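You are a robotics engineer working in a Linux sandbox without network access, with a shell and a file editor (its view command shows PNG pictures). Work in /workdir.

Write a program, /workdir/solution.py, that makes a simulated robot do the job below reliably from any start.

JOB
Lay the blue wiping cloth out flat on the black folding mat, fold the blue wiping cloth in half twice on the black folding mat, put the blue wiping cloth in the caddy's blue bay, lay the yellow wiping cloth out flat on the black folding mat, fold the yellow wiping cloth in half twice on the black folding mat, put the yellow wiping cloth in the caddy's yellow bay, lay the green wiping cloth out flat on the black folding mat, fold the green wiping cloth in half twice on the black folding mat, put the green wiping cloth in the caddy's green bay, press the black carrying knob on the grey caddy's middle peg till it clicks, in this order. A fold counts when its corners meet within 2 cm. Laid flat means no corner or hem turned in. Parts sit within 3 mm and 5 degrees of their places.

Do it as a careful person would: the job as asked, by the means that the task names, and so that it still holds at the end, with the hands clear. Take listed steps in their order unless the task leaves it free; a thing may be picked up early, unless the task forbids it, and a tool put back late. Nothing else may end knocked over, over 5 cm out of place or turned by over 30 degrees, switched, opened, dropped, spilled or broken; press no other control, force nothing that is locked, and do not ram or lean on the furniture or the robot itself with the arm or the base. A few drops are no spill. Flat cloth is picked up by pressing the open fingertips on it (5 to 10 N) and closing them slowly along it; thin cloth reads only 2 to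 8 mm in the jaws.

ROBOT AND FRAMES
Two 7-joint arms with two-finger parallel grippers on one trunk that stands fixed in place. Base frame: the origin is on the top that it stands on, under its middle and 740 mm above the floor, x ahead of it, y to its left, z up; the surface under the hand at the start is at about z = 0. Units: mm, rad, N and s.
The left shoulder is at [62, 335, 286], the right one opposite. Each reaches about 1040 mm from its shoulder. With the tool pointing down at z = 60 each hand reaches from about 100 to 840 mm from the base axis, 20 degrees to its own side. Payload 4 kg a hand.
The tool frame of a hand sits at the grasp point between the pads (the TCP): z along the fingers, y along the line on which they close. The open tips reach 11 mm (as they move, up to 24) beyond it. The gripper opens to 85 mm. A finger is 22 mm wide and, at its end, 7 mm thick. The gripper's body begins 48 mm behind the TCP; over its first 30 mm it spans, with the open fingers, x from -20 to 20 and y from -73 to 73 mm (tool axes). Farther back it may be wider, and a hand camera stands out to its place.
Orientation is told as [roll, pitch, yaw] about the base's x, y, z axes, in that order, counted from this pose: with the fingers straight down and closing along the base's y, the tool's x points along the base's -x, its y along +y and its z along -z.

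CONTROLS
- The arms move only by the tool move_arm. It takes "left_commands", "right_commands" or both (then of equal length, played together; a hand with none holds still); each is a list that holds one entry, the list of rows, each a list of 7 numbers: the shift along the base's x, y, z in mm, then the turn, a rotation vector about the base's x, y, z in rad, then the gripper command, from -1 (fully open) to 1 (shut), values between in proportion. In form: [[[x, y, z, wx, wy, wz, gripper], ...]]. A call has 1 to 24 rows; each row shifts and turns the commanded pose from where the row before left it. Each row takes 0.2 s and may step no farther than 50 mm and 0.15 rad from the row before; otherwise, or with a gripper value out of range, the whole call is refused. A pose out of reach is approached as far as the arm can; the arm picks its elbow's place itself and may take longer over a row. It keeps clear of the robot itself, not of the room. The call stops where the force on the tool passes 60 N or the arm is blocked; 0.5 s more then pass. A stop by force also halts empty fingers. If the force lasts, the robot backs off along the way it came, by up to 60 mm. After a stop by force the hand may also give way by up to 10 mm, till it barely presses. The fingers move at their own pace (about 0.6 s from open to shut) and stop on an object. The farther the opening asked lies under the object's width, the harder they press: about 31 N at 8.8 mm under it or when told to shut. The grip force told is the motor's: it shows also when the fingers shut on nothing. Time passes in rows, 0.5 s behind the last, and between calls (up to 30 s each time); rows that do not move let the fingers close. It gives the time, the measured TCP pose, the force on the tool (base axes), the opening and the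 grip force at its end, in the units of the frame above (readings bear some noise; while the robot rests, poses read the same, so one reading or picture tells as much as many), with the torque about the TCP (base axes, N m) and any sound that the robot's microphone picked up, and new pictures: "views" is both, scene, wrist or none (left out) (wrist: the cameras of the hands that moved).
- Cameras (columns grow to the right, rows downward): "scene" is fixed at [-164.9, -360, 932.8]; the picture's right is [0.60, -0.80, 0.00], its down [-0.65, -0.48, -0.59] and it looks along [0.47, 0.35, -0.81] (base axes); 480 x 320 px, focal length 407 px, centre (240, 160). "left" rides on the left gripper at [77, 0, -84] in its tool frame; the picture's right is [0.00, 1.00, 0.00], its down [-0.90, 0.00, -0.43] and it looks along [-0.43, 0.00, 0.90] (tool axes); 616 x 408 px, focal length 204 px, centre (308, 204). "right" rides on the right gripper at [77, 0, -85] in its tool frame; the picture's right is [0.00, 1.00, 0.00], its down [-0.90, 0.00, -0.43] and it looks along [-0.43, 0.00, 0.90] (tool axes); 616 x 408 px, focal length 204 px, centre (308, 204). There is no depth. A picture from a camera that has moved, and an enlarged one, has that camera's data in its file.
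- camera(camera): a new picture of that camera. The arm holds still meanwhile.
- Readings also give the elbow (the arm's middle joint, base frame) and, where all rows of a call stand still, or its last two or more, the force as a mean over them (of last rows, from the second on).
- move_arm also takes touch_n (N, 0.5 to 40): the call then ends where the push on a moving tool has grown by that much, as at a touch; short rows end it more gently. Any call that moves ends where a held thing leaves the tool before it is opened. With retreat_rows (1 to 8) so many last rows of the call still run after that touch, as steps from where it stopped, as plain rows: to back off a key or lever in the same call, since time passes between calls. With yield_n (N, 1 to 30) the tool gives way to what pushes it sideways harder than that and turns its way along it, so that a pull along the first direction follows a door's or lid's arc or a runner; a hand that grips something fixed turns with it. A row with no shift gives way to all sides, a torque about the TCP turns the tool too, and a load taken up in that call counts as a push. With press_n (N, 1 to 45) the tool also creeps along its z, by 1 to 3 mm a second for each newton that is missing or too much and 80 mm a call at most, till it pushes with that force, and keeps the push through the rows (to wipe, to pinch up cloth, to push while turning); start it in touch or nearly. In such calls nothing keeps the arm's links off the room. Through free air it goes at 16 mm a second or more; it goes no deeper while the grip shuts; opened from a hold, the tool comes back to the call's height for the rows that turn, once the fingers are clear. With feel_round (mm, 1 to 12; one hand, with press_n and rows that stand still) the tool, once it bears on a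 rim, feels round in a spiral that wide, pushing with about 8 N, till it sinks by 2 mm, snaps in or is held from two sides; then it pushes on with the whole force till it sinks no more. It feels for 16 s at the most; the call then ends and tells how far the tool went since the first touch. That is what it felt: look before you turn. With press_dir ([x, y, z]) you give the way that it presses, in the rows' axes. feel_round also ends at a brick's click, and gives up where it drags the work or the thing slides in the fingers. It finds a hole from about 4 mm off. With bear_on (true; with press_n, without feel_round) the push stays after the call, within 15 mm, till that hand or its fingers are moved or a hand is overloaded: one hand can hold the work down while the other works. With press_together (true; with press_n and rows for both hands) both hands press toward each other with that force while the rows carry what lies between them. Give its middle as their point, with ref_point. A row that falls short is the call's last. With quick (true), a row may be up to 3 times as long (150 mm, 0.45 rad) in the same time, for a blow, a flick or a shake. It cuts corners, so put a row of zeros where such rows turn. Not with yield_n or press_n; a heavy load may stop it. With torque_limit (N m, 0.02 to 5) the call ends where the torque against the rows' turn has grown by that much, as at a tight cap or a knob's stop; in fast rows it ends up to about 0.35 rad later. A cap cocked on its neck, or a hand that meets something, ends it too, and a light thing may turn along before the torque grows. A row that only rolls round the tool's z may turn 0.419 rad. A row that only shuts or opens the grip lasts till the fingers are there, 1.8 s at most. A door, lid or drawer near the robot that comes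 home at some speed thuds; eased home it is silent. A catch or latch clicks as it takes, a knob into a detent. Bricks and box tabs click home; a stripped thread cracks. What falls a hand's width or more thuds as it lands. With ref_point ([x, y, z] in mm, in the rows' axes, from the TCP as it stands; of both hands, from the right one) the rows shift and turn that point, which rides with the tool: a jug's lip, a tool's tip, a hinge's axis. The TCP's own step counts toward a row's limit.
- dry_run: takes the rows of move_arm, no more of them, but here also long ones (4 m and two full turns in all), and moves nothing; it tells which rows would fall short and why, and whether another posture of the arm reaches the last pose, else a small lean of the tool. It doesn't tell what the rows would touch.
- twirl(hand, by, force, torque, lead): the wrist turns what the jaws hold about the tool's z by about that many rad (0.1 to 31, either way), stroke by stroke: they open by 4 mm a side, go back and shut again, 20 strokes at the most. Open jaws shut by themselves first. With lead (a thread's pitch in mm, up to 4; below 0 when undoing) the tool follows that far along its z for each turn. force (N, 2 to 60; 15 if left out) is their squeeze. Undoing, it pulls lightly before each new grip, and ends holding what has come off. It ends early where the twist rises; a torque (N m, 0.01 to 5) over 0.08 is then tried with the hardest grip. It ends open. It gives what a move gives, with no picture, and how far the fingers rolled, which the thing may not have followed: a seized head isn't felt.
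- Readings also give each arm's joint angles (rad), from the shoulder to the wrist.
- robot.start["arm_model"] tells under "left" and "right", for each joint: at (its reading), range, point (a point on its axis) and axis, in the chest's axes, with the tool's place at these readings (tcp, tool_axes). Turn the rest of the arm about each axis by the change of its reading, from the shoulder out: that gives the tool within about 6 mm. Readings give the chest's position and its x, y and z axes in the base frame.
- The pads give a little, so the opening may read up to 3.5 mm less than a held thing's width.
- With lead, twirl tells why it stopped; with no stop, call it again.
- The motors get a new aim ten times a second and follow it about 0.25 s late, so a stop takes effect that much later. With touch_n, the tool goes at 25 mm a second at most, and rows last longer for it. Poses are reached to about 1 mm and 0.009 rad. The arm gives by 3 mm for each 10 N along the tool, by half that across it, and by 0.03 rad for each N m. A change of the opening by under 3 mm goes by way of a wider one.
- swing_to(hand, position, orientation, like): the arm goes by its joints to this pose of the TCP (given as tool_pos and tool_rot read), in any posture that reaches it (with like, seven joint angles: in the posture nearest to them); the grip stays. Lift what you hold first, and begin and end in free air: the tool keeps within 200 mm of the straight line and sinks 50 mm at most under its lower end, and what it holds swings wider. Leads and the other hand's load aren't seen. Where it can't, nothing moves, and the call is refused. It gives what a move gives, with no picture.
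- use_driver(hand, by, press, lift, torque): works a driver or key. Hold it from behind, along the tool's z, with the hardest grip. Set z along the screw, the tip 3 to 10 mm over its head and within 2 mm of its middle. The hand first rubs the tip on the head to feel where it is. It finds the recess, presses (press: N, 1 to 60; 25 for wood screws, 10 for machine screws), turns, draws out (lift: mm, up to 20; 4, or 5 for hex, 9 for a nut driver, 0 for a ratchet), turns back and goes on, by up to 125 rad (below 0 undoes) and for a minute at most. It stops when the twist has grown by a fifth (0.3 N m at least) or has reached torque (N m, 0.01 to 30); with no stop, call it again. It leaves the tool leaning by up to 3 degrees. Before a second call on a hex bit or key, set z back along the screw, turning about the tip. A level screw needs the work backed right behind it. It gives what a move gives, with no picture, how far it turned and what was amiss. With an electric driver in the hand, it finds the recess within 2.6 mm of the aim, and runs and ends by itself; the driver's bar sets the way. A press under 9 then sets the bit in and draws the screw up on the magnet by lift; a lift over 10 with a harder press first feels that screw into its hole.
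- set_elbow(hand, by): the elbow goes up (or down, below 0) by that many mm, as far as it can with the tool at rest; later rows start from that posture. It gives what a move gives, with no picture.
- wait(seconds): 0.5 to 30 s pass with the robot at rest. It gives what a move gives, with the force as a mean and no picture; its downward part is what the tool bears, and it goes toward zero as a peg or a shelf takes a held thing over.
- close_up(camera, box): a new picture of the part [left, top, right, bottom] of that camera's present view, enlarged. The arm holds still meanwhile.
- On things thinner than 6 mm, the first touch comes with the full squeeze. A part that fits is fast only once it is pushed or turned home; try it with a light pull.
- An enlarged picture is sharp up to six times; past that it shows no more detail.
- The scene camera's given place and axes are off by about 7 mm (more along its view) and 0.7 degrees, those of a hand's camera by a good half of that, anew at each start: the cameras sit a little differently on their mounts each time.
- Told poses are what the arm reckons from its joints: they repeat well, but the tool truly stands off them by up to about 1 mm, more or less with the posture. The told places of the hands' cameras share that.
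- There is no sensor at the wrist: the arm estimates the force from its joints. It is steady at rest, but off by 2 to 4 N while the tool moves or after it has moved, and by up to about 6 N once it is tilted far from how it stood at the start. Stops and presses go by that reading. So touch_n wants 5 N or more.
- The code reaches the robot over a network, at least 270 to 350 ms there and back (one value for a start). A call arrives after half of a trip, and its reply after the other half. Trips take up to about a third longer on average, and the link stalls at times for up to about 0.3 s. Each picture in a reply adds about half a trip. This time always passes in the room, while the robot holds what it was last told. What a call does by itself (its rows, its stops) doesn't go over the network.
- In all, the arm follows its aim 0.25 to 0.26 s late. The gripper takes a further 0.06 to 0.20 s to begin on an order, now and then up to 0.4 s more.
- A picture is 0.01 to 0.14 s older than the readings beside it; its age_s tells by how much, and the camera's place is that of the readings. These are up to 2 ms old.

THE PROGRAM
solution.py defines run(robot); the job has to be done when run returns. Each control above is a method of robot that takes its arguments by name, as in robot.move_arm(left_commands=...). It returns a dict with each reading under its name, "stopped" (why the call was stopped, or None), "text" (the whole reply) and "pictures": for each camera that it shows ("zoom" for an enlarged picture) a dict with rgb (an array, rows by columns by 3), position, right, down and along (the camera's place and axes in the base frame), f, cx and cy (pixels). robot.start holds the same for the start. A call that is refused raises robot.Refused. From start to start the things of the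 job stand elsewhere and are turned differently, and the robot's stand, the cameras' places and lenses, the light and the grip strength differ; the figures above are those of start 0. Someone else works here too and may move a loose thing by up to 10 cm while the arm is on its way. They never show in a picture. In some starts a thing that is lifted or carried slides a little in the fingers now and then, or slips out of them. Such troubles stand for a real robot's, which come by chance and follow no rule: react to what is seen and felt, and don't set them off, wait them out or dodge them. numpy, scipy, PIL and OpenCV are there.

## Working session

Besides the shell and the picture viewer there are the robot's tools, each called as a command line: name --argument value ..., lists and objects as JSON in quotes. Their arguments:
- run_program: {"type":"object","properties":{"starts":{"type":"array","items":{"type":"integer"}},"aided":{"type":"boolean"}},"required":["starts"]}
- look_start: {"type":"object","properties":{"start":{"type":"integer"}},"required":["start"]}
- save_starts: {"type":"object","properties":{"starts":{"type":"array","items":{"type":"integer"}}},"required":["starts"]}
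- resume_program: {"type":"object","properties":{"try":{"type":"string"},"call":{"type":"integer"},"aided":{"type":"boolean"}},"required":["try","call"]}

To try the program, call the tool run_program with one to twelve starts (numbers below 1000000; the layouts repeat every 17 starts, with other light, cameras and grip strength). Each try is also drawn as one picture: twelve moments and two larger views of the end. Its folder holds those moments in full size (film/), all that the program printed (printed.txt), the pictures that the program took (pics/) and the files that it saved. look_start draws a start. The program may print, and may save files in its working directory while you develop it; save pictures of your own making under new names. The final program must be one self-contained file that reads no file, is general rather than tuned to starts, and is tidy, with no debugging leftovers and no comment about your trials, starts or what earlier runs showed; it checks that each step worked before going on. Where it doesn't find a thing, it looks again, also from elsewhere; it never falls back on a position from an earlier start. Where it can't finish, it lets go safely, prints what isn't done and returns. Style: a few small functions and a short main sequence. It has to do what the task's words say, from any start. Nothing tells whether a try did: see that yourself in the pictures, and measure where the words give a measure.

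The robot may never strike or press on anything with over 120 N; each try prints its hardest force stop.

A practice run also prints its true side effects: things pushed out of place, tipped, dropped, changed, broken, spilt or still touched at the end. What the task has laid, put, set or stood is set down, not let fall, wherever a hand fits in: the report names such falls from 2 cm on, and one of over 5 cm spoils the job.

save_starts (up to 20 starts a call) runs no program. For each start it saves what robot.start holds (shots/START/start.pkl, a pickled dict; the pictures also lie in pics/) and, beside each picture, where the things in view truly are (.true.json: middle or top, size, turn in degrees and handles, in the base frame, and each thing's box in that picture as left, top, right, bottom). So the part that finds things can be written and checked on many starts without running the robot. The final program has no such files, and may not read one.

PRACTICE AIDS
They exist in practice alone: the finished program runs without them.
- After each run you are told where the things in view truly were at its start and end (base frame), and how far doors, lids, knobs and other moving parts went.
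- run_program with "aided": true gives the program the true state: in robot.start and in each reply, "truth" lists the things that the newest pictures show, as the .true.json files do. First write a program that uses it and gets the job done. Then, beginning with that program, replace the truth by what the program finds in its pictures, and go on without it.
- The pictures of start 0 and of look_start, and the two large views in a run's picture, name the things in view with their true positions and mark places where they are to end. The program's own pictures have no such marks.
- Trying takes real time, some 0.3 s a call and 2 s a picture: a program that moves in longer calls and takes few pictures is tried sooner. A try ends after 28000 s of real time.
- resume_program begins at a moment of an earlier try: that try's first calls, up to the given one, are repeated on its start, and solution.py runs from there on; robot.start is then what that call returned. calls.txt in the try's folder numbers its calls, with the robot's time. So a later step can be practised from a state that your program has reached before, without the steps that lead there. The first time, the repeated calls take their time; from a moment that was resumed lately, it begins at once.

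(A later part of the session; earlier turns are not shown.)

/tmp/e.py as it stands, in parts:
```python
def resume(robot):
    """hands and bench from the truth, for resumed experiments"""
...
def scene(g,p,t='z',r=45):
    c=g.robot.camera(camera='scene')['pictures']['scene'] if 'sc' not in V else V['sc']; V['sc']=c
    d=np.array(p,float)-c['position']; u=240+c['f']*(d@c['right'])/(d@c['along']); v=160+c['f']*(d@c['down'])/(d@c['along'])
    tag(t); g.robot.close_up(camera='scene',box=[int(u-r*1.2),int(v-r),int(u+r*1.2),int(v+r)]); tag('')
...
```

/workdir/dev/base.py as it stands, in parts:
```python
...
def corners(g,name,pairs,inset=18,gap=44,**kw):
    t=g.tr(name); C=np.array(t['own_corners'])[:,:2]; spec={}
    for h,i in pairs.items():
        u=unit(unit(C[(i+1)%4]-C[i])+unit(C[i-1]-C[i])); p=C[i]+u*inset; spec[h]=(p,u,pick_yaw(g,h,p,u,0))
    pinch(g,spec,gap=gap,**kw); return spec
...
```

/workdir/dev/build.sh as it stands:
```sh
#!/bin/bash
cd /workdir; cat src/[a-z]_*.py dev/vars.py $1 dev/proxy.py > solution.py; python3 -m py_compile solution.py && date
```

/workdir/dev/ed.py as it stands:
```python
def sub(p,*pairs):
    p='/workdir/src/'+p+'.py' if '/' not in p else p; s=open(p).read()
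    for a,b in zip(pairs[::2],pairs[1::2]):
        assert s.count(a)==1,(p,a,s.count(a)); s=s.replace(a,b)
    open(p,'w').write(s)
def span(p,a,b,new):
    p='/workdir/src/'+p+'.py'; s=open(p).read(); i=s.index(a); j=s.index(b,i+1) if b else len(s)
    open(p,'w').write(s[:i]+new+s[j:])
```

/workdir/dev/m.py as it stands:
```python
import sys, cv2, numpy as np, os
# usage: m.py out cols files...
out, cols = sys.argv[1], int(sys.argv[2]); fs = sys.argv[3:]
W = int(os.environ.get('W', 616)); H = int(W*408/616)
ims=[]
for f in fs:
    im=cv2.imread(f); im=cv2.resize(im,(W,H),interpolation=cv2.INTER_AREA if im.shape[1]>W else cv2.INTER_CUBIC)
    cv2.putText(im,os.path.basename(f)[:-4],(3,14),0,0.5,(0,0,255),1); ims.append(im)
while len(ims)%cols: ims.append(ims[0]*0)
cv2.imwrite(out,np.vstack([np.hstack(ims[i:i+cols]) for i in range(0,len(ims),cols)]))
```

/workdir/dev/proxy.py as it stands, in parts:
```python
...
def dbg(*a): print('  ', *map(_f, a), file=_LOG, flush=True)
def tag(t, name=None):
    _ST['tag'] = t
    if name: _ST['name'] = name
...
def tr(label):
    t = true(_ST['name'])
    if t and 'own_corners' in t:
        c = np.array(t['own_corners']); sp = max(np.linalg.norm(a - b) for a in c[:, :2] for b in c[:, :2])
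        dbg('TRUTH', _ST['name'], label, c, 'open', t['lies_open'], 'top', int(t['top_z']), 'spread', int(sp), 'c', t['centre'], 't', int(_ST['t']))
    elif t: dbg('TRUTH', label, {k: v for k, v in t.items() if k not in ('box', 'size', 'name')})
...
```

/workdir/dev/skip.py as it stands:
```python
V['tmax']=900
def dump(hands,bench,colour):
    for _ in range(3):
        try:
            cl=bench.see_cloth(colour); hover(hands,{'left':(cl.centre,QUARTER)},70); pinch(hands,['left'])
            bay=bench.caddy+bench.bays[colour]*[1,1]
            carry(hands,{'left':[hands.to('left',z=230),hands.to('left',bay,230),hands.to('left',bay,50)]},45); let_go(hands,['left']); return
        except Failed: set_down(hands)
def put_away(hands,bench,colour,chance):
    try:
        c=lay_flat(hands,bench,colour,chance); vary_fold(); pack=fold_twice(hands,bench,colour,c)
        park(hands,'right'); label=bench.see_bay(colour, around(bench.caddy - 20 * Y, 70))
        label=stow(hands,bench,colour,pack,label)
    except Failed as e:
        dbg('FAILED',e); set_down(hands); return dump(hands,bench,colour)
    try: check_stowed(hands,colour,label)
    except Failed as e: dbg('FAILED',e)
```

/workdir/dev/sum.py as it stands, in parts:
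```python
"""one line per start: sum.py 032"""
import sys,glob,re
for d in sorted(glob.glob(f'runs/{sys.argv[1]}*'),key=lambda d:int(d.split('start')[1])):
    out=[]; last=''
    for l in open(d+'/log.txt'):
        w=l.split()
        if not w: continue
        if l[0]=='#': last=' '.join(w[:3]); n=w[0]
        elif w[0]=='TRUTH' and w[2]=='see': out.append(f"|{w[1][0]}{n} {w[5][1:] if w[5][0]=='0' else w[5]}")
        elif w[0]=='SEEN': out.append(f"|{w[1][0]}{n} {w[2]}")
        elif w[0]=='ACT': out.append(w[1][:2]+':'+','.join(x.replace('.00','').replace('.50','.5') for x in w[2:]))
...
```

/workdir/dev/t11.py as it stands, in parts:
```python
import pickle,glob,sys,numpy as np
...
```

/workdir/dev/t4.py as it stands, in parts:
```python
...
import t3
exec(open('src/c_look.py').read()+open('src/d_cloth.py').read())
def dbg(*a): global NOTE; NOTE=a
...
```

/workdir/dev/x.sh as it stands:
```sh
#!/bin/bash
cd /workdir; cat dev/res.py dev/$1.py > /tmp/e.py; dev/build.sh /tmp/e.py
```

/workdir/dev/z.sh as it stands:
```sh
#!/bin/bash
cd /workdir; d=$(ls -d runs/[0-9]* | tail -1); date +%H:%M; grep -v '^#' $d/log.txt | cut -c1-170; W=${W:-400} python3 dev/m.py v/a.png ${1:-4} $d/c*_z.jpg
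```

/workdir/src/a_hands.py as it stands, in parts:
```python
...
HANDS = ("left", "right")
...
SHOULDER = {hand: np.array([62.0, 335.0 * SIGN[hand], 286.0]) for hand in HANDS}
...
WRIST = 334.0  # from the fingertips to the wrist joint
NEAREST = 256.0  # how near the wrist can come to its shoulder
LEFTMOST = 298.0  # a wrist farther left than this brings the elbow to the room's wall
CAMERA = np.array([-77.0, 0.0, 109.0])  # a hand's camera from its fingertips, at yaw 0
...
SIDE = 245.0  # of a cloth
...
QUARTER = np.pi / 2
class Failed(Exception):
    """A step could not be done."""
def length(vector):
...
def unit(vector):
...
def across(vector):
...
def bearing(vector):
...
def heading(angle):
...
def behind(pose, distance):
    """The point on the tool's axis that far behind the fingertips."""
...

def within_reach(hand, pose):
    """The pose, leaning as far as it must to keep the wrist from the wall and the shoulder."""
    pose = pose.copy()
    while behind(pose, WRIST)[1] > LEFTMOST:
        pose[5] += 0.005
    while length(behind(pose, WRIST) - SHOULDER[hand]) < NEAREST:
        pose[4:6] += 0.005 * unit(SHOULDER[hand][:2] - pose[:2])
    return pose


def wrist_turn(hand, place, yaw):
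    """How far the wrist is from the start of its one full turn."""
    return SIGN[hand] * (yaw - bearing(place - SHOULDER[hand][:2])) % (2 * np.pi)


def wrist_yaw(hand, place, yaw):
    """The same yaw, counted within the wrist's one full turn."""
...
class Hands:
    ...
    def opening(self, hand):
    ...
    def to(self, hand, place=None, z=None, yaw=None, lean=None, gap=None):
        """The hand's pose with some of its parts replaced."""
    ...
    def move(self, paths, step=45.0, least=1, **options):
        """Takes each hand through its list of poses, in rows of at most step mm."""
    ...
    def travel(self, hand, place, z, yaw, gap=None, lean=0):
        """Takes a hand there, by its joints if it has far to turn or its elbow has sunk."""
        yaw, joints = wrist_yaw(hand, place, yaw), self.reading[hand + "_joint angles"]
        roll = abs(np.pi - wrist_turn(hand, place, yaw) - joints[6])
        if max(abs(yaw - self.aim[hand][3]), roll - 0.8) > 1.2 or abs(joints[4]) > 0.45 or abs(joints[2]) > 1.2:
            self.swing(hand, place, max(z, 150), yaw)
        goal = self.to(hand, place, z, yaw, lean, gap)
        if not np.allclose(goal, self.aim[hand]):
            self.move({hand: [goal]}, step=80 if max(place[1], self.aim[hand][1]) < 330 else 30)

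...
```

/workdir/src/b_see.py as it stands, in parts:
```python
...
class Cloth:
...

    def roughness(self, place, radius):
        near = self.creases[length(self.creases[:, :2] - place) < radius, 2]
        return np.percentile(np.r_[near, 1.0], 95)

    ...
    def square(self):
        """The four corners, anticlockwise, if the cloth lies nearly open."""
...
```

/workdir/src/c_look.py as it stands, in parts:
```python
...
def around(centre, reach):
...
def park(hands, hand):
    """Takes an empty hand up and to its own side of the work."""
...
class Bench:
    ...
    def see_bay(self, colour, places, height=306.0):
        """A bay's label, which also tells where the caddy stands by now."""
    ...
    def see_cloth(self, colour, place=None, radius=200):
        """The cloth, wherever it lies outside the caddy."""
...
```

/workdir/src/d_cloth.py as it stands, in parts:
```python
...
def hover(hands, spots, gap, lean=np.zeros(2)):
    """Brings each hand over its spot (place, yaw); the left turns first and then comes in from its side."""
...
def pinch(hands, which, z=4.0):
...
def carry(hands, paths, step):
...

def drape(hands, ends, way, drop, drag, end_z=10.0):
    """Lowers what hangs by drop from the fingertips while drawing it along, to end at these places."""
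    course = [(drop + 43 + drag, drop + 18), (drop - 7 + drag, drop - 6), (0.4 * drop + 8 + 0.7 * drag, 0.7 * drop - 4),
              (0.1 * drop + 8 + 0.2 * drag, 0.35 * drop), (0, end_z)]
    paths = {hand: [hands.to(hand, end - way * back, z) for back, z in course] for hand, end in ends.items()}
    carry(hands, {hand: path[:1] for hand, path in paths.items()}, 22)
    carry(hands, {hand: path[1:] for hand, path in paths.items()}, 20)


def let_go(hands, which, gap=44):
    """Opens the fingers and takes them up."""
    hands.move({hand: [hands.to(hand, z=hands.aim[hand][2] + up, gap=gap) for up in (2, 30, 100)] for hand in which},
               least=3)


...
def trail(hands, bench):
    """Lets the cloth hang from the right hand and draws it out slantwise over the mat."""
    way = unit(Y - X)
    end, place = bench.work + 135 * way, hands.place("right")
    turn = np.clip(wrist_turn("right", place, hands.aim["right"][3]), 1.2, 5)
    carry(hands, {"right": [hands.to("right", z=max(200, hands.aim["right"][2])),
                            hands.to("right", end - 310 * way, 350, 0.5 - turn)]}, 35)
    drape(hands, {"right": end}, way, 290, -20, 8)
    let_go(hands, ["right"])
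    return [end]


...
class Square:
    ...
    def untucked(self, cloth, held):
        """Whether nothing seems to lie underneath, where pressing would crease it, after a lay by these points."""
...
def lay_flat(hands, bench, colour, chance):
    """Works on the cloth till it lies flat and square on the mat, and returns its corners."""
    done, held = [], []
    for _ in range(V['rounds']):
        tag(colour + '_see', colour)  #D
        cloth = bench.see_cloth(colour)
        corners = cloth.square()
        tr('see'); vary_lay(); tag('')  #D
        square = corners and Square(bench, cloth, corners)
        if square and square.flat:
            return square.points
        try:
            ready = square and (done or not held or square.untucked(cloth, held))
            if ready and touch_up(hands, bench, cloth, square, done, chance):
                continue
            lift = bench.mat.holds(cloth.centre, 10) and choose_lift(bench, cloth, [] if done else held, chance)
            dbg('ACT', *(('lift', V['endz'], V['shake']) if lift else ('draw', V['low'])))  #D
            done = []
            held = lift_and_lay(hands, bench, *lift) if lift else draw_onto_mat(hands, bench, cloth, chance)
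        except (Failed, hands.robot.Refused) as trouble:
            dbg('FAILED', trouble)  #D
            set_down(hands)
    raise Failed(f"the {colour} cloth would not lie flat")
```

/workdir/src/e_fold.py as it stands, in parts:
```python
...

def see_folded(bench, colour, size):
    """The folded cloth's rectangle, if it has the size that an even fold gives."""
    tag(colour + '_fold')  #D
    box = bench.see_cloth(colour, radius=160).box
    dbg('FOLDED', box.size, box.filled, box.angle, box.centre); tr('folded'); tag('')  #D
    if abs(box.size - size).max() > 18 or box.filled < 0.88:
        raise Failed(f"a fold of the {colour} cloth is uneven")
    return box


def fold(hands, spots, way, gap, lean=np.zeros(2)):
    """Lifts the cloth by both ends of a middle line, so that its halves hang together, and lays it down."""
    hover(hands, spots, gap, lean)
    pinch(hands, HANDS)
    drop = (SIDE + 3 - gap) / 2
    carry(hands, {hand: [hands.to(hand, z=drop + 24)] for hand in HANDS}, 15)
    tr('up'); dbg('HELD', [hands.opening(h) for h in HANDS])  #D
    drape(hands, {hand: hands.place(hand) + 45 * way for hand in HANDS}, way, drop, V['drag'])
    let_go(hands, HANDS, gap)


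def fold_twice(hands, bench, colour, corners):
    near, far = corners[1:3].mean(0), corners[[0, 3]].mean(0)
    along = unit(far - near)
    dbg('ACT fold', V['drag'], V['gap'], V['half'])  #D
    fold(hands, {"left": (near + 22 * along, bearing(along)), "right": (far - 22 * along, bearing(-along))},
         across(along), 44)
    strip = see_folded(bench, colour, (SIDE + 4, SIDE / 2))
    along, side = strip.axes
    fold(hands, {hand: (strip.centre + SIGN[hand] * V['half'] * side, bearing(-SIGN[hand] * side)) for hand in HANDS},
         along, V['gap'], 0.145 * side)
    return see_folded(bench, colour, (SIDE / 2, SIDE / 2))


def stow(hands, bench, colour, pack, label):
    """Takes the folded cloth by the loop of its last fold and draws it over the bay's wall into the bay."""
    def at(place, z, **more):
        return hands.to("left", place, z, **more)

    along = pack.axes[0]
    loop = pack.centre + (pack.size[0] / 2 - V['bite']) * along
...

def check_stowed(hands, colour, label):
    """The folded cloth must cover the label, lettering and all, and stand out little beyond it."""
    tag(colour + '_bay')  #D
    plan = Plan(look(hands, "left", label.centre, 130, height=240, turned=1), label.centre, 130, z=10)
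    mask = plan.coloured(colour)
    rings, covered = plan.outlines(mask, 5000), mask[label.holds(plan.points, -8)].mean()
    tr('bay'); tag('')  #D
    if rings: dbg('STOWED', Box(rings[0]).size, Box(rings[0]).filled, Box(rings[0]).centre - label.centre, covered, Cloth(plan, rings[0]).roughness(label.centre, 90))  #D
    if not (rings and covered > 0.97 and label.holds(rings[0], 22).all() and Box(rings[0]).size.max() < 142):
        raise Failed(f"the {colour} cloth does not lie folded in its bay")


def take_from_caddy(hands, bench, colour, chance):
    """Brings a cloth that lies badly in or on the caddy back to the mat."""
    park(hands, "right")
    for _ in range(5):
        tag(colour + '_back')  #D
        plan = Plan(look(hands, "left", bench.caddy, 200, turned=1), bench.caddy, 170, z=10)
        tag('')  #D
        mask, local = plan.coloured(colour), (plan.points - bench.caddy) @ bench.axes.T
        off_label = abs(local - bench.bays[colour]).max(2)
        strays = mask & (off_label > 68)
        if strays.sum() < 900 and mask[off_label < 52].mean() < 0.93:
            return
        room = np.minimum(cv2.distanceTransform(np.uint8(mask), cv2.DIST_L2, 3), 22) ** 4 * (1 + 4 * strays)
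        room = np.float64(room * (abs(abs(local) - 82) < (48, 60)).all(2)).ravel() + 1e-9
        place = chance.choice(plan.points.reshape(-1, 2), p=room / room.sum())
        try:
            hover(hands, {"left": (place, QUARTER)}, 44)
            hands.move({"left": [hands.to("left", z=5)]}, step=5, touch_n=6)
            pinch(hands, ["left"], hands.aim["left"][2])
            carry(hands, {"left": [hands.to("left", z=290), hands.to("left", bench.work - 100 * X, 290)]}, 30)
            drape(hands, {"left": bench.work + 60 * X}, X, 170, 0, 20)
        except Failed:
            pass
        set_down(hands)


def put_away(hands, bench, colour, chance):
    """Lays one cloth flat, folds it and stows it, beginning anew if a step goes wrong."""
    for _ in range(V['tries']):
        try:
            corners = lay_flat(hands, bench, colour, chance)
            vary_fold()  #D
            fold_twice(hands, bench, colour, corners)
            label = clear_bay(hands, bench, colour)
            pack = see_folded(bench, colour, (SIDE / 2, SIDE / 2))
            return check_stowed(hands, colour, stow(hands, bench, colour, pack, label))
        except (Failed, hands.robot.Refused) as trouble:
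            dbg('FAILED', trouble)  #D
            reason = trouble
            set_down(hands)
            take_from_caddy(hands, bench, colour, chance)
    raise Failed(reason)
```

```bash
cd /workdir && cat dev/ed.py && python3 - <<'E'
exec(open('dev/ed.py').read())
s=open('src/d_cloth.py').read()
a=s.index('def drape'); b=s.index('def let_go')
s=s[:a]+'''def drape(hands, ends, way, course):
    """Lowers what hangs from the hands while drawing it that way, through points (distance to the end, height)."""
    paths = {hand: [hands.to(hand, end - way * back, z) for back, z in course] for hand, end in ends.items()}
    carry(hands, {hand: path[:1] for hand, path in paths.items()}, 22)
    tr('up')  #D
    carry(hands, {hand: path[1:] for hand, path in paths.items()}, 20)


'''+s[b:]
open('src/d_cloth.py','w').write(s)
sub('d_cloth','way, 290, -20, 8)','way, [(313, 308), (263, 284), (110, 199), (33, 101), (0, 8)])',
 'done, held = [], []','done, held, doubts = [], [], 0',
 '''            ready = square and (done or not held or square.untucked(cloth, held))
''','''            ready = square and (done or not held or square.untucked(cloth, held) or doubts > 1 and cloth.spread > 0.88)
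            doubts = 0 if ready else doubts + (cloth.spread > 0.88)
''')
sub('a_hands','''    while behind(pose, WRIST)[1] > LEFTMOST:
        pose[5] += 0.005
    while length(behind(pose, WRIST) - SHOULDER[hand]) < NEAREST:
''','''    while behind(pose, WRIST)[1] > LEFTMOST:
        pose[5] += 0.005
    while length((behind(pose, WRIST) - SHOULDER[hand]) * (1, 1, 0.5 if hand == "left" else 1)) < NEAREST:
''')
s=open('src/e_fold.py').read()
a=s.index('def see_folded'); b=s.index('def check_stowed')
s=s[:a]+'''def see_folded(bench, colour, size):
    """The folded cloth, if it has the size that an even fold gives."""
    tag(colour + '_fold')  #D
    cloth = bench.see_cloth(colour, radius=160)
    box = cloth.box
    dbg('FOLDED', box.size, box.filled, box.angle, box.centre); tr('folded'); tag('')  #D
    if abs(box.size - size).max() > 22 or box.filled < 0.85:
        raise Failed(f"a fold of the {colour} cloth is uneven")
    return cloth


def fold_once(hands, corners):
    """Lifts the cloth by both ends of a middle line, so that its halves hang together, and lays it down."""
    near, far = corners[1:3].mean(0), corners[[0, 3]].mean(0)
    along = unit(far - near)
    dbg('ACT fold', V['inset'], V['gap'])  #D
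    hover(hands, {"left": (near + 22 * along, bearing(along)), "right": (far - 22 * along, bearing(-along))}, 44)
    pinch(hands, HANDS)
    carry(hands, {hand: [hands.to(hand, z=126)] for hand in HANDS}, 15)
    drape(hands, {hand: hands.place(hand) + 45 * across(along) for hand in HANDS}, across(along),
          [(170, 120), (120, 96), (66, 67), (23, 36), (0, 10)])
    let_go(hands, HANDS)


def lay_quarter(hands, hand, middle, angle, course):
    """Lays down a cloth that hangs by its closed corner; that corner comes to lie at the far left."""
    way = heading(angle + V['way'])
    end = middle + 64 * heading(angle + QUARTER / 2)
    yaw = wrist_yaw(hand, end, bearing(across(way)))
    carry(hands, {hand: [hands.to(hand, end - course[0][0] * way, 185, yaw)]}, 30)
    drape(hands, {hand: end}, way, course)
    let_go(hands, [hand], 26)


def fold_again(hands, bench, strip):
    """Lifts the strip by the middle of its fold, where all layers are joined, and lays it down in quarters."""
    along, side = strip.box.axes
    between = (strip.farthest(side + along) + strip.farthest(side - along)) / 2
    place = strip.ring[length(strip.ring - between).argmin()] - V['inset'] * side
    hover(hands, {"right": (place, bearing(-side))}, V['gap'])
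    pinch(hands, ["right"])
    carry(hands, {"right": [hands.to("right", place - 50 * side, z) for z in (100, 185)]}, 20)
    lay_quarter(hands, "right", bench.work + 25 * Y, 0, [(225, 160), (104, 80), (15, 26), (0, 10)])


def pick_quarter(hands, hand, pack):
    """Lifts the folded cloth by its closed corner, which stands up a little."""
    out = heading(pack.box.angle + QUARTER / 2)
    way = heading(pack.box.angle + V['grip'])
    place = pack.farthest(out) - V['bite'] * way
    hover(hands, {hand: (place, bearing(across(way)))}, 40)
    hands.move({hand: [hands.to(hand, z=35), hands.to(hand, z=V['z3']), hands.to(hand, z=V['z3'], gap=0)]}, least=4)
    dbg('PINCHED', hands.opening(hand), hands.reading[hand + '_finger_force'], hands.reading[hand + '_contact_force'])  #D
    carry(hands, {hand: [hands.to(hand, place - 30 * out, 80), hands.to(hand, place - 90 * out, 185)]}, 20)


def stow(hands, pack, label):
    """Draws the folded cloth over the bay's wall into the bay."""
    dbg('ACT stow', V['bite'], V['z3'], V['grip'], V['way'])  #D
    pick_quarter(hands, "left", pack)
    lay_quarter(hands, "left", label.centre, label.angle, [(200, 175), (145, 165), (60, 95), (15, 40), (0, 13)])


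'''+s[b:]
open('src/e_fold.py','w').write(s)
sub('e_fold','X, 170, 0, 20)','X, [(213, 188), (76, 115), (0, 20)])','''            fold_twice(hands, bench, colour, corners)
''','''            fold_once(hands, corners)
            fold_again(hands, bench, see_folded(bench, colour, (SIDE + 4, SIDE / 2)))
''','''            return check_stowed(hands, colour, stow(hands, bench, colour, pack, label))
''','''            stow(hands, pack, label)
            return check_stowed(hands, colour, label)
''')
sub('b_see','''    def roughness(self''','''    def farthest(self, way):
        return self.ring[(self.ring @ way).argmax()]

    def roughness(self''')
E
cat > dev/vars.py <<'E'

V = dict(colours=['blue', 'yellow', 'green'], rounds=20, tries=1, tmax=1000)
def _pick(*a): return a[_RNG.integers(len(a))]
def vary_lay():
    if _ST['t'] > V['tmax']: raise TimeoutError
    V['endz'] = 10; V['shake'] = 1; V['low'] = 60
def vary_fold():
    V['inset'] = _pick(1, 4, 7); V['gap'] = 44; V['bite'] = _pick(7, 12); V['z3'] = 7; V['grip'] = _pick(0.8, 1.15); V['way'] = 1.17
E
python3 - <<'E'
s=open('/workdir/dev/skip.py').read()
s=s.replace("pack=fold_twice(hands,bench,colour,c)","fold_once(hands,c); fold_again(hands, bench, see_folded(bench, colour, (SIDE + 4, SIDE / 2))); pack = see_folded(bench, colour, (SIDE / 2, SIDE / 2))").replace("label=stow(hands,bench,colour,pack,label)","stow(hands,pack,label)")
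open('/workdir/dev/skip.py','w').write(s)
E
cat > dev/e55.py <<'E'
V['cal']=dict(right=[4,-3.1,2.3],left=[-8.4,1.1,.6])
def run(robot):
    g,b=resume(robot); colour='blue'; V['inset']=4
    fold_again(g, b, see_folded(b, colour, (SIDE + 4, SIDE / 2))); pack = see_folded(b, colour, (SIDE / 2, SIDE / 2))
    park(g,'right'); label=b.see_bay('yellow', around(b.caddy - 20 * Y, 70))
    stow(g,pack,label); scene(g,np.r_[label.centre,0],r=35); check_stowed(g,colour,label)
E
dev/x.sh e55
```

```text
def sub(p,*pairs):
    p='/workdir/src/'+p+'.py' if '/' not in p else p; s=open(p).read()
    for a,b in zip(pairs[::2],pairs[1::2]):
        assert s.count(a)==1,(p,a,s.count(a)); s=s.replace(a,b)
    open(p,'w').write(s)
def span(p,a,b,new):
    p='/workdir/src/'+p+'.py'; s=open(p).read(); i=s.index(a); j=s.index(b,i+1) if b else len(s)
    open(p,'w').write(s[:i]+new+s[j:])
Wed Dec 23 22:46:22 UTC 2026
```

resume_program --try "050_start1" --call 78 --aided true

```text
start 1: the program ran to its end; ended at 295 s after 29 calls; force stops 0; side effects: none; picture: runs/055_start1/film.png
truly, at the start (base frame, mm): blue wiping cloth middle [320.0, -89.0, 16.0], its own corners [[371.0, 7.0, 3.0], [373.0, -112.0, 3.0], [341.0, -197.0, 3.0], [272.0, -44.0, 3.0]], 39% lying open; black folding mat top [360.0, -95.0, 2.0], turned -90.0 degrees; caddy's blue bay top [278.0, 165.0, 4.0], turned -90.0 degrees; yellow wiping cloth middle [267.0, -334.0, 15.0], its own corners [[207.0, -348.0, 19.0], [225.0, -423.0, 1.0], [404.0, -295.0, 3.0], [227.0, -215.0, 5.0]], 47% lying open; caddy's yellow bay top [278.0, 330.0, 4.0], turned -90.0 degrees; green wiping cloth middle [524.0, -372.0, 15.0], its own corners [[413.0, -299.0, 1.0], [554.0, -318.0, 1.0], [620.0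, -348.0, 1.0], [540.0, -496.0, 4.0]], 41% lying open; caddy's green bay top [443.0, 165.0, 4.0], turned -90.0 degrees; black carrying knob middle [480.0, 316.0, 29.0], turned -41.0 degrees; hand paste tin middle [670.0, -260.0, 30.0], turned -90.0 degrees; glove box middle [670.0, 140.0, 30.0], turned -93.0 degrees; grey caddy middle [360.0, 248.0, 27.0], turned -90.0 degrees; swab box middle [670.0, -70.0, 23.0], turned -91.0 degrees; hairnet box middle [670.0, -460.0, 35.0], turned -87.0 degrees
truly, at the end (base frame, mm): blue wiping cloth middle [269.0, 336.0, 11.0], its own corners [[215.0, 272.0, 5.0], [222.0, 267.0, 7.0], [219.0, 270.0, 7.0], [215.0, 296.0, 5.0]], 26% lying open; black folding mat top [360.0, -95.0, 2.0], turned -90.0 degrees; caddy's blue bay top [278.0, 165.0, 4.0], turned -90.0 degrees; yellow wiping cloth middle [267.0, -334.0, 15.0], its own corners [[207.0, -348.0, 18.0], [225.0, -423.0, 1.0], [404.0, -295.0, 3.0], [227.0, -215.0, 5.0]], 47% lying open; caddy's yellow bay top [278.0, 330.0, 4.0], turned -90.0 degrees; green wiping cloth middle [524.0, -372.0, 15.0], its own corners [[413.0, -299.0, 1.0], [554.0, -318.0, 1.0], [620.0, -348.0, 1.0], [540.0, -496.0, 4.0]], 41% lying open; caddy's green bay top [443.0, 165.0, 4.0], turned -90.0 degrees; black carrying knob middle [480.0, 316.0, 29.0], turned -41.0 degrees; grey caddy middle [360.0, 248.0, 27.0], turned -90.0 degrees; hairnet box middle [670.0, -460.0, 35.0], turned -87.0 degrees; hand paste tin middle [670.0, -260.0, 30.0], turned -90.0 degrees
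```

```bash
cd /workdir && dev/z.sh 4; grep '^#' runs/055_start1/log.txt | tail -14 | cut -c1-120;  W=400 python3 dev/m.py v/a.png 4 runs/055_start1/c*_{blue_fold,z,blue_bay}.jpg
```

```text
22:49
   FOLDED [252,127] 0.96 0.03 [366,-88]
   TRUTH blue folded [[244,-148,3],[491,-142,3],[488,-144,5],[245,-151,3]] open 0.50 top 14 spread 247 c [367,-90,4] t 229
   PINCHED [2] [43]
   TRUTH blue up [[275,-180,21],[279,-181,23],[267,-185,29],[277,-179,28]] open 0.11 top 173 spread 12 c [288,-208,97] t 250
   FOLDED [128,130] 0.94 0.03 [351,-55]
   TRUTH blue folded [[296,-113,3],[299,-115,4],[297,-117,5],[294,-103,3]] open 0.26 top 19 spread 14 c [350,-55,7] t 258
   ACT stow 7 7 1.15 1.17
   PINCHED 2.70 10.70 [0.4,-0.2,-0.6]
   TRUTH blue up [[200,219,30],[201,213,32],[196,214,37],[189,223,38]] open 0.11 top 187 spread 15 c [215,203,108] t 282
   TEXT the left upper arm leant on something, up to 31 N
   TEXT stopped in row 9 (left hand): the arm was blocked (upper arm on something outside); the commanded pose is now the measured one
   TRUTH blue bay [[215,272,5],[222,267,7],[219,270,7],[215,296,5]] open 0.26 top 27 spread 29 c [269,336,11] t 294
   STOWED [125,136] 0.88 [-6,9] 1.00 0.03
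#16 [71] t=261.5 move_  r=[420,-398,225] y1.8 F[0,0,-1] o=26.0/0.0 e[163,-315]
#17 [72] t=263.3 move_  l=[360,239,330] y1.6 F[1,-1,0] o=43.5/0.0 e[66,336]
#18 [73] t=263.3 close  
#19 [74] t=266.8 move_  l=[410,-4,113] y2.8 F[1,0,-1] o=40.0/0.1 e[185,101]
#20 [93] t=275.9 move_  l=[409,-3,31] y2.7 F[0,0,0] o=2.7/10.7 e[219,72]
#21 [103] t=278.9 move_  l=[347,-69,209] y2.8 F[0,0,-1] o=2.7/10.3 e[122,114]
#22 [111] t=281.8 move_  l=[243,192,209] y2.7 F[1,0,0] o=2.7/10.1 e[58,364]
#23 [114] t=282.8 move_  l=[243,192,199] y2.7 F[0,0,-1] o=2.7/10.2 e[61,354]
#24 [129] t=286.6 move_  l=[320,370,37] y2.8 F[0,1,4] o=2.7/10.2 e[263,207]
#25 [138] t=290.2 move_  l=[321,369,136] y2.8 F[0,0,0] o=26.4/0.0 e[142,206]
#26 [138] t=290.2 camer  
#27 [139] t=290.2 close z 
#28 [141] t=294.6 move_ blue_bay l=[296,356,210] y2.1 F[0,0,0] o=26.4/0.0 e[63,372]
#29 [142] t=294.6 close blue_bay 
```

View /workdir/v/a.png

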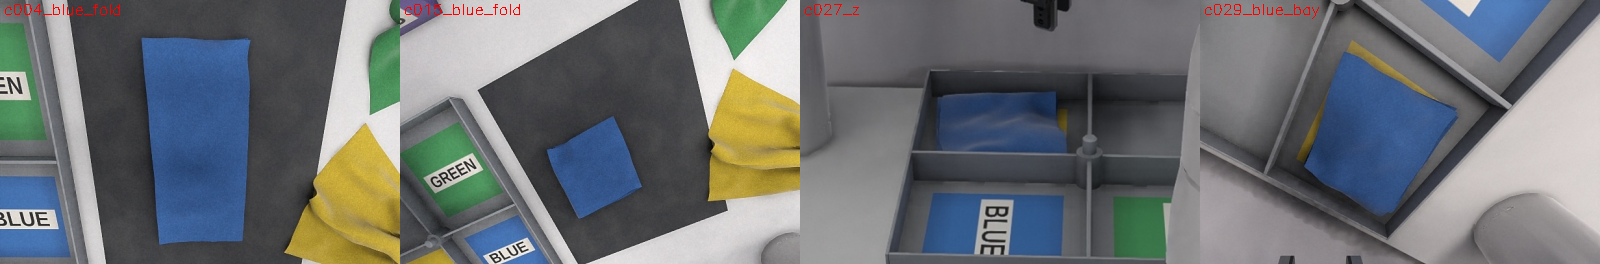

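```bash
cd /workdir && cat > dev/t12.py <<'E'
import pickle,glob,sys,numpy as np
A=[]
for d in sorted(sum([glob.glob(f'runs/{a}*') for a in sys.argv[1:]],[])):
    try: R=[x for x in pickle.load(open(d+'/log.pkl','rb')) if 'left_elbow' in x[2]]
    except Exception: continue
    p=None
    for n,t,r in R:
        e=r['left_elbow']
        if p is None or np.abs(np.subtract(e,p)).max()>2: A.append((e[1],d[5:],n,t,np.round(r['left_tool_pos']),np.round(e[:2]),np.round(p[:2]) if p else 0,np.round(r['left_joint angles'][:3],2)))
        p=e
A.sort(key=lambda a:-a[0]); print(len(A),np.histogram([a[0] for a in A],[0,320,330,340,350,360,370,500])[0])
for a in A[:22]: print(*a[1:])
E
python3 dev/t12.py 050 055
```

```text
2259 [1941   88  115   44   48   13    8]
050_start1 103 blue_held [ 82. 165. 188.] [-20. 387.] [ 13. 359.] [ 0.55 -0.22 -0.72]
050_start0 119 blue_held [ 84. 166. 188.] [-17. 387.] [ 13. 360.] [ 0.56 -0.22 -0.69]
050_start7 102 blue_held [ 91. 167. 188.] [ -7. 386.] [ 15. 361.] [ 0.62 -0.2  -0.6 ]
050_start3 361  [215. 387. 233.] [-41. 377.] [116. 320.] [ 0.39 -0.27  0.13]
050_start3 343  [209. 371. 196.] [ -5. 377.] [118. 311.] [ 0.56 -0.19  0.23]
050_start3 334  [211. 372. 190.] [ 11. 376.] [112. 308.] [ 0.67 -0.17  0.36]
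050_start3 352  [209. 381. 194.] [-10. 375.] [117. 314.] [ 0.51 -0.2   0.26]
055_start1 28 blue_bay [296. 356. 210.] [ 63. 372.] [142. 206.] [ 1.42 -0.11  1.16]
050_start15 228  [168. 328. 188.] [-25. 365.] [224. 169.] [ 0.34 -0.22  0.08]
050_start15 152 blue_held [167. 175. 189.] [ 20. 365.] [ 31. 358.] [ 0.61 -0.12 -0.3 ]
055_start1 22  [243. 192. 209.] [ 58. 364.] [122. 114.] [ 1.32 -0.09  0.64]
050_start12 197  [171. 329. 188.] [-25. 364.] [225. 169.] [ 0.32 -0.22  0.08]
050_start12 198 yellow_held [172. 340. 189.] [-22. 364.] [-25. 364.] [ 0.32 -0.22  0.1 ]
050_start15 229 yellow_held [171. 338. 188.] [-20. 363.] [-25. 365.] [ 0.33 -0.21  0.11]
050_start15 231  [177. 328. 184.] [-15. 362.] [-20. 363.] [ 0.34 -0.2   0.1 ]
050_start12 200  [177. 329. 184.] [-12. 361.] [-22. 364.] [ 0.34 -0.19  0.11]
050_start5 254 green_see [420. 199. 224.] [196. 361.] [301. 320.] [-0.18  0.35 -0.68]
050_start7 100 blue_held [167. 178. 190.] [ 15. 361.] [ 24. 357.] [ 0.5  -0.12 -0.4 ]
050_start0 213  [172. 329. 189.] [-25. 361.] [222. 163.] [ 0.29 -0.22  0.06]
050_start13 118 blue_held [168. 178. 189.] [ 17. 361.] [ 24. 358.] [ 0.52 -0.12 -0.37]
050_start0 117 blue_held [169. 178. 189.] [ 13. 360.] [ 23. 356.] [ 0.46 -0.13 -0.41]
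050_start1 101 blue_held [165. 175. 189.] [ 13. 359.] [ 24. 355.] [ 0.45 -0.12 -0.44]
```

```bash
cd /workdir && python3 - <<'E'
exec(open('dev/ed.py').read())
span('a_hands','def within_reach','def wrist_turn','''def within_reach(hand, pose):
    """The pose, leaning as far as it must to keep the arm off the room's wall and the wrist off the shoulder."""
    def cramped():
        wrist = behind(pose, WRIST) - SHOULDER[hand]
        return length(wrist) < NEAREST or (hand == "left" and length(wrist - (0, 0, UPPER_ARM)) < FOREARM)

    pose = pose.copy()
    while behind(pose, WRIST)[1] > LEFTMOST:
        pose[5] += 0.005
    while cramped():
        pose[4:6] += 0.005 * unit((SHOULDER[hand] - behind(pose, WRIST))[:2])
    return pose


''')
sub('a_hands','''LEFTMOST = ''','''UPPER_ARM, FOREARM = 465.0, 350.0  # the left upper arm may not lean back
LEFTMOST = ''','''        if max(abs(yaw - self.aim[hand][3]), roll - 0.8) > 1.2 or abs(joints[4]) > 0.45 or abs(joints[2]) > 1.2:
''','''        sunk = abs(joints[4]) > 0.45 or abs(joints[2]) > 1.2 or (hand == "left" and joints[2] < -0.4)
        if max(abs(yaw - self.aim[hand][3]), roll - 0.8) > 1.2 or sunk:
''')
sub('e_fold','end = middle + 64 * heading(angle + QUARTER / 2)','end = middle + 69 * heading(angle + 0.7)')
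E
dev/build.sh dev/skip.py; cat dev/s.sh
```

```text
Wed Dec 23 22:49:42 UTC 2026
#!/bin/bash
cd /workdir; python3 dev/sum.py $1 | sed -E 's/\|([byg])#([0-9]+) /|/g; s/sm:([01])/s\1/g; s/<folded 2[0-9][0-9]> //g; s/a fold of the [a-z]+ cloth/uneven/g'
```

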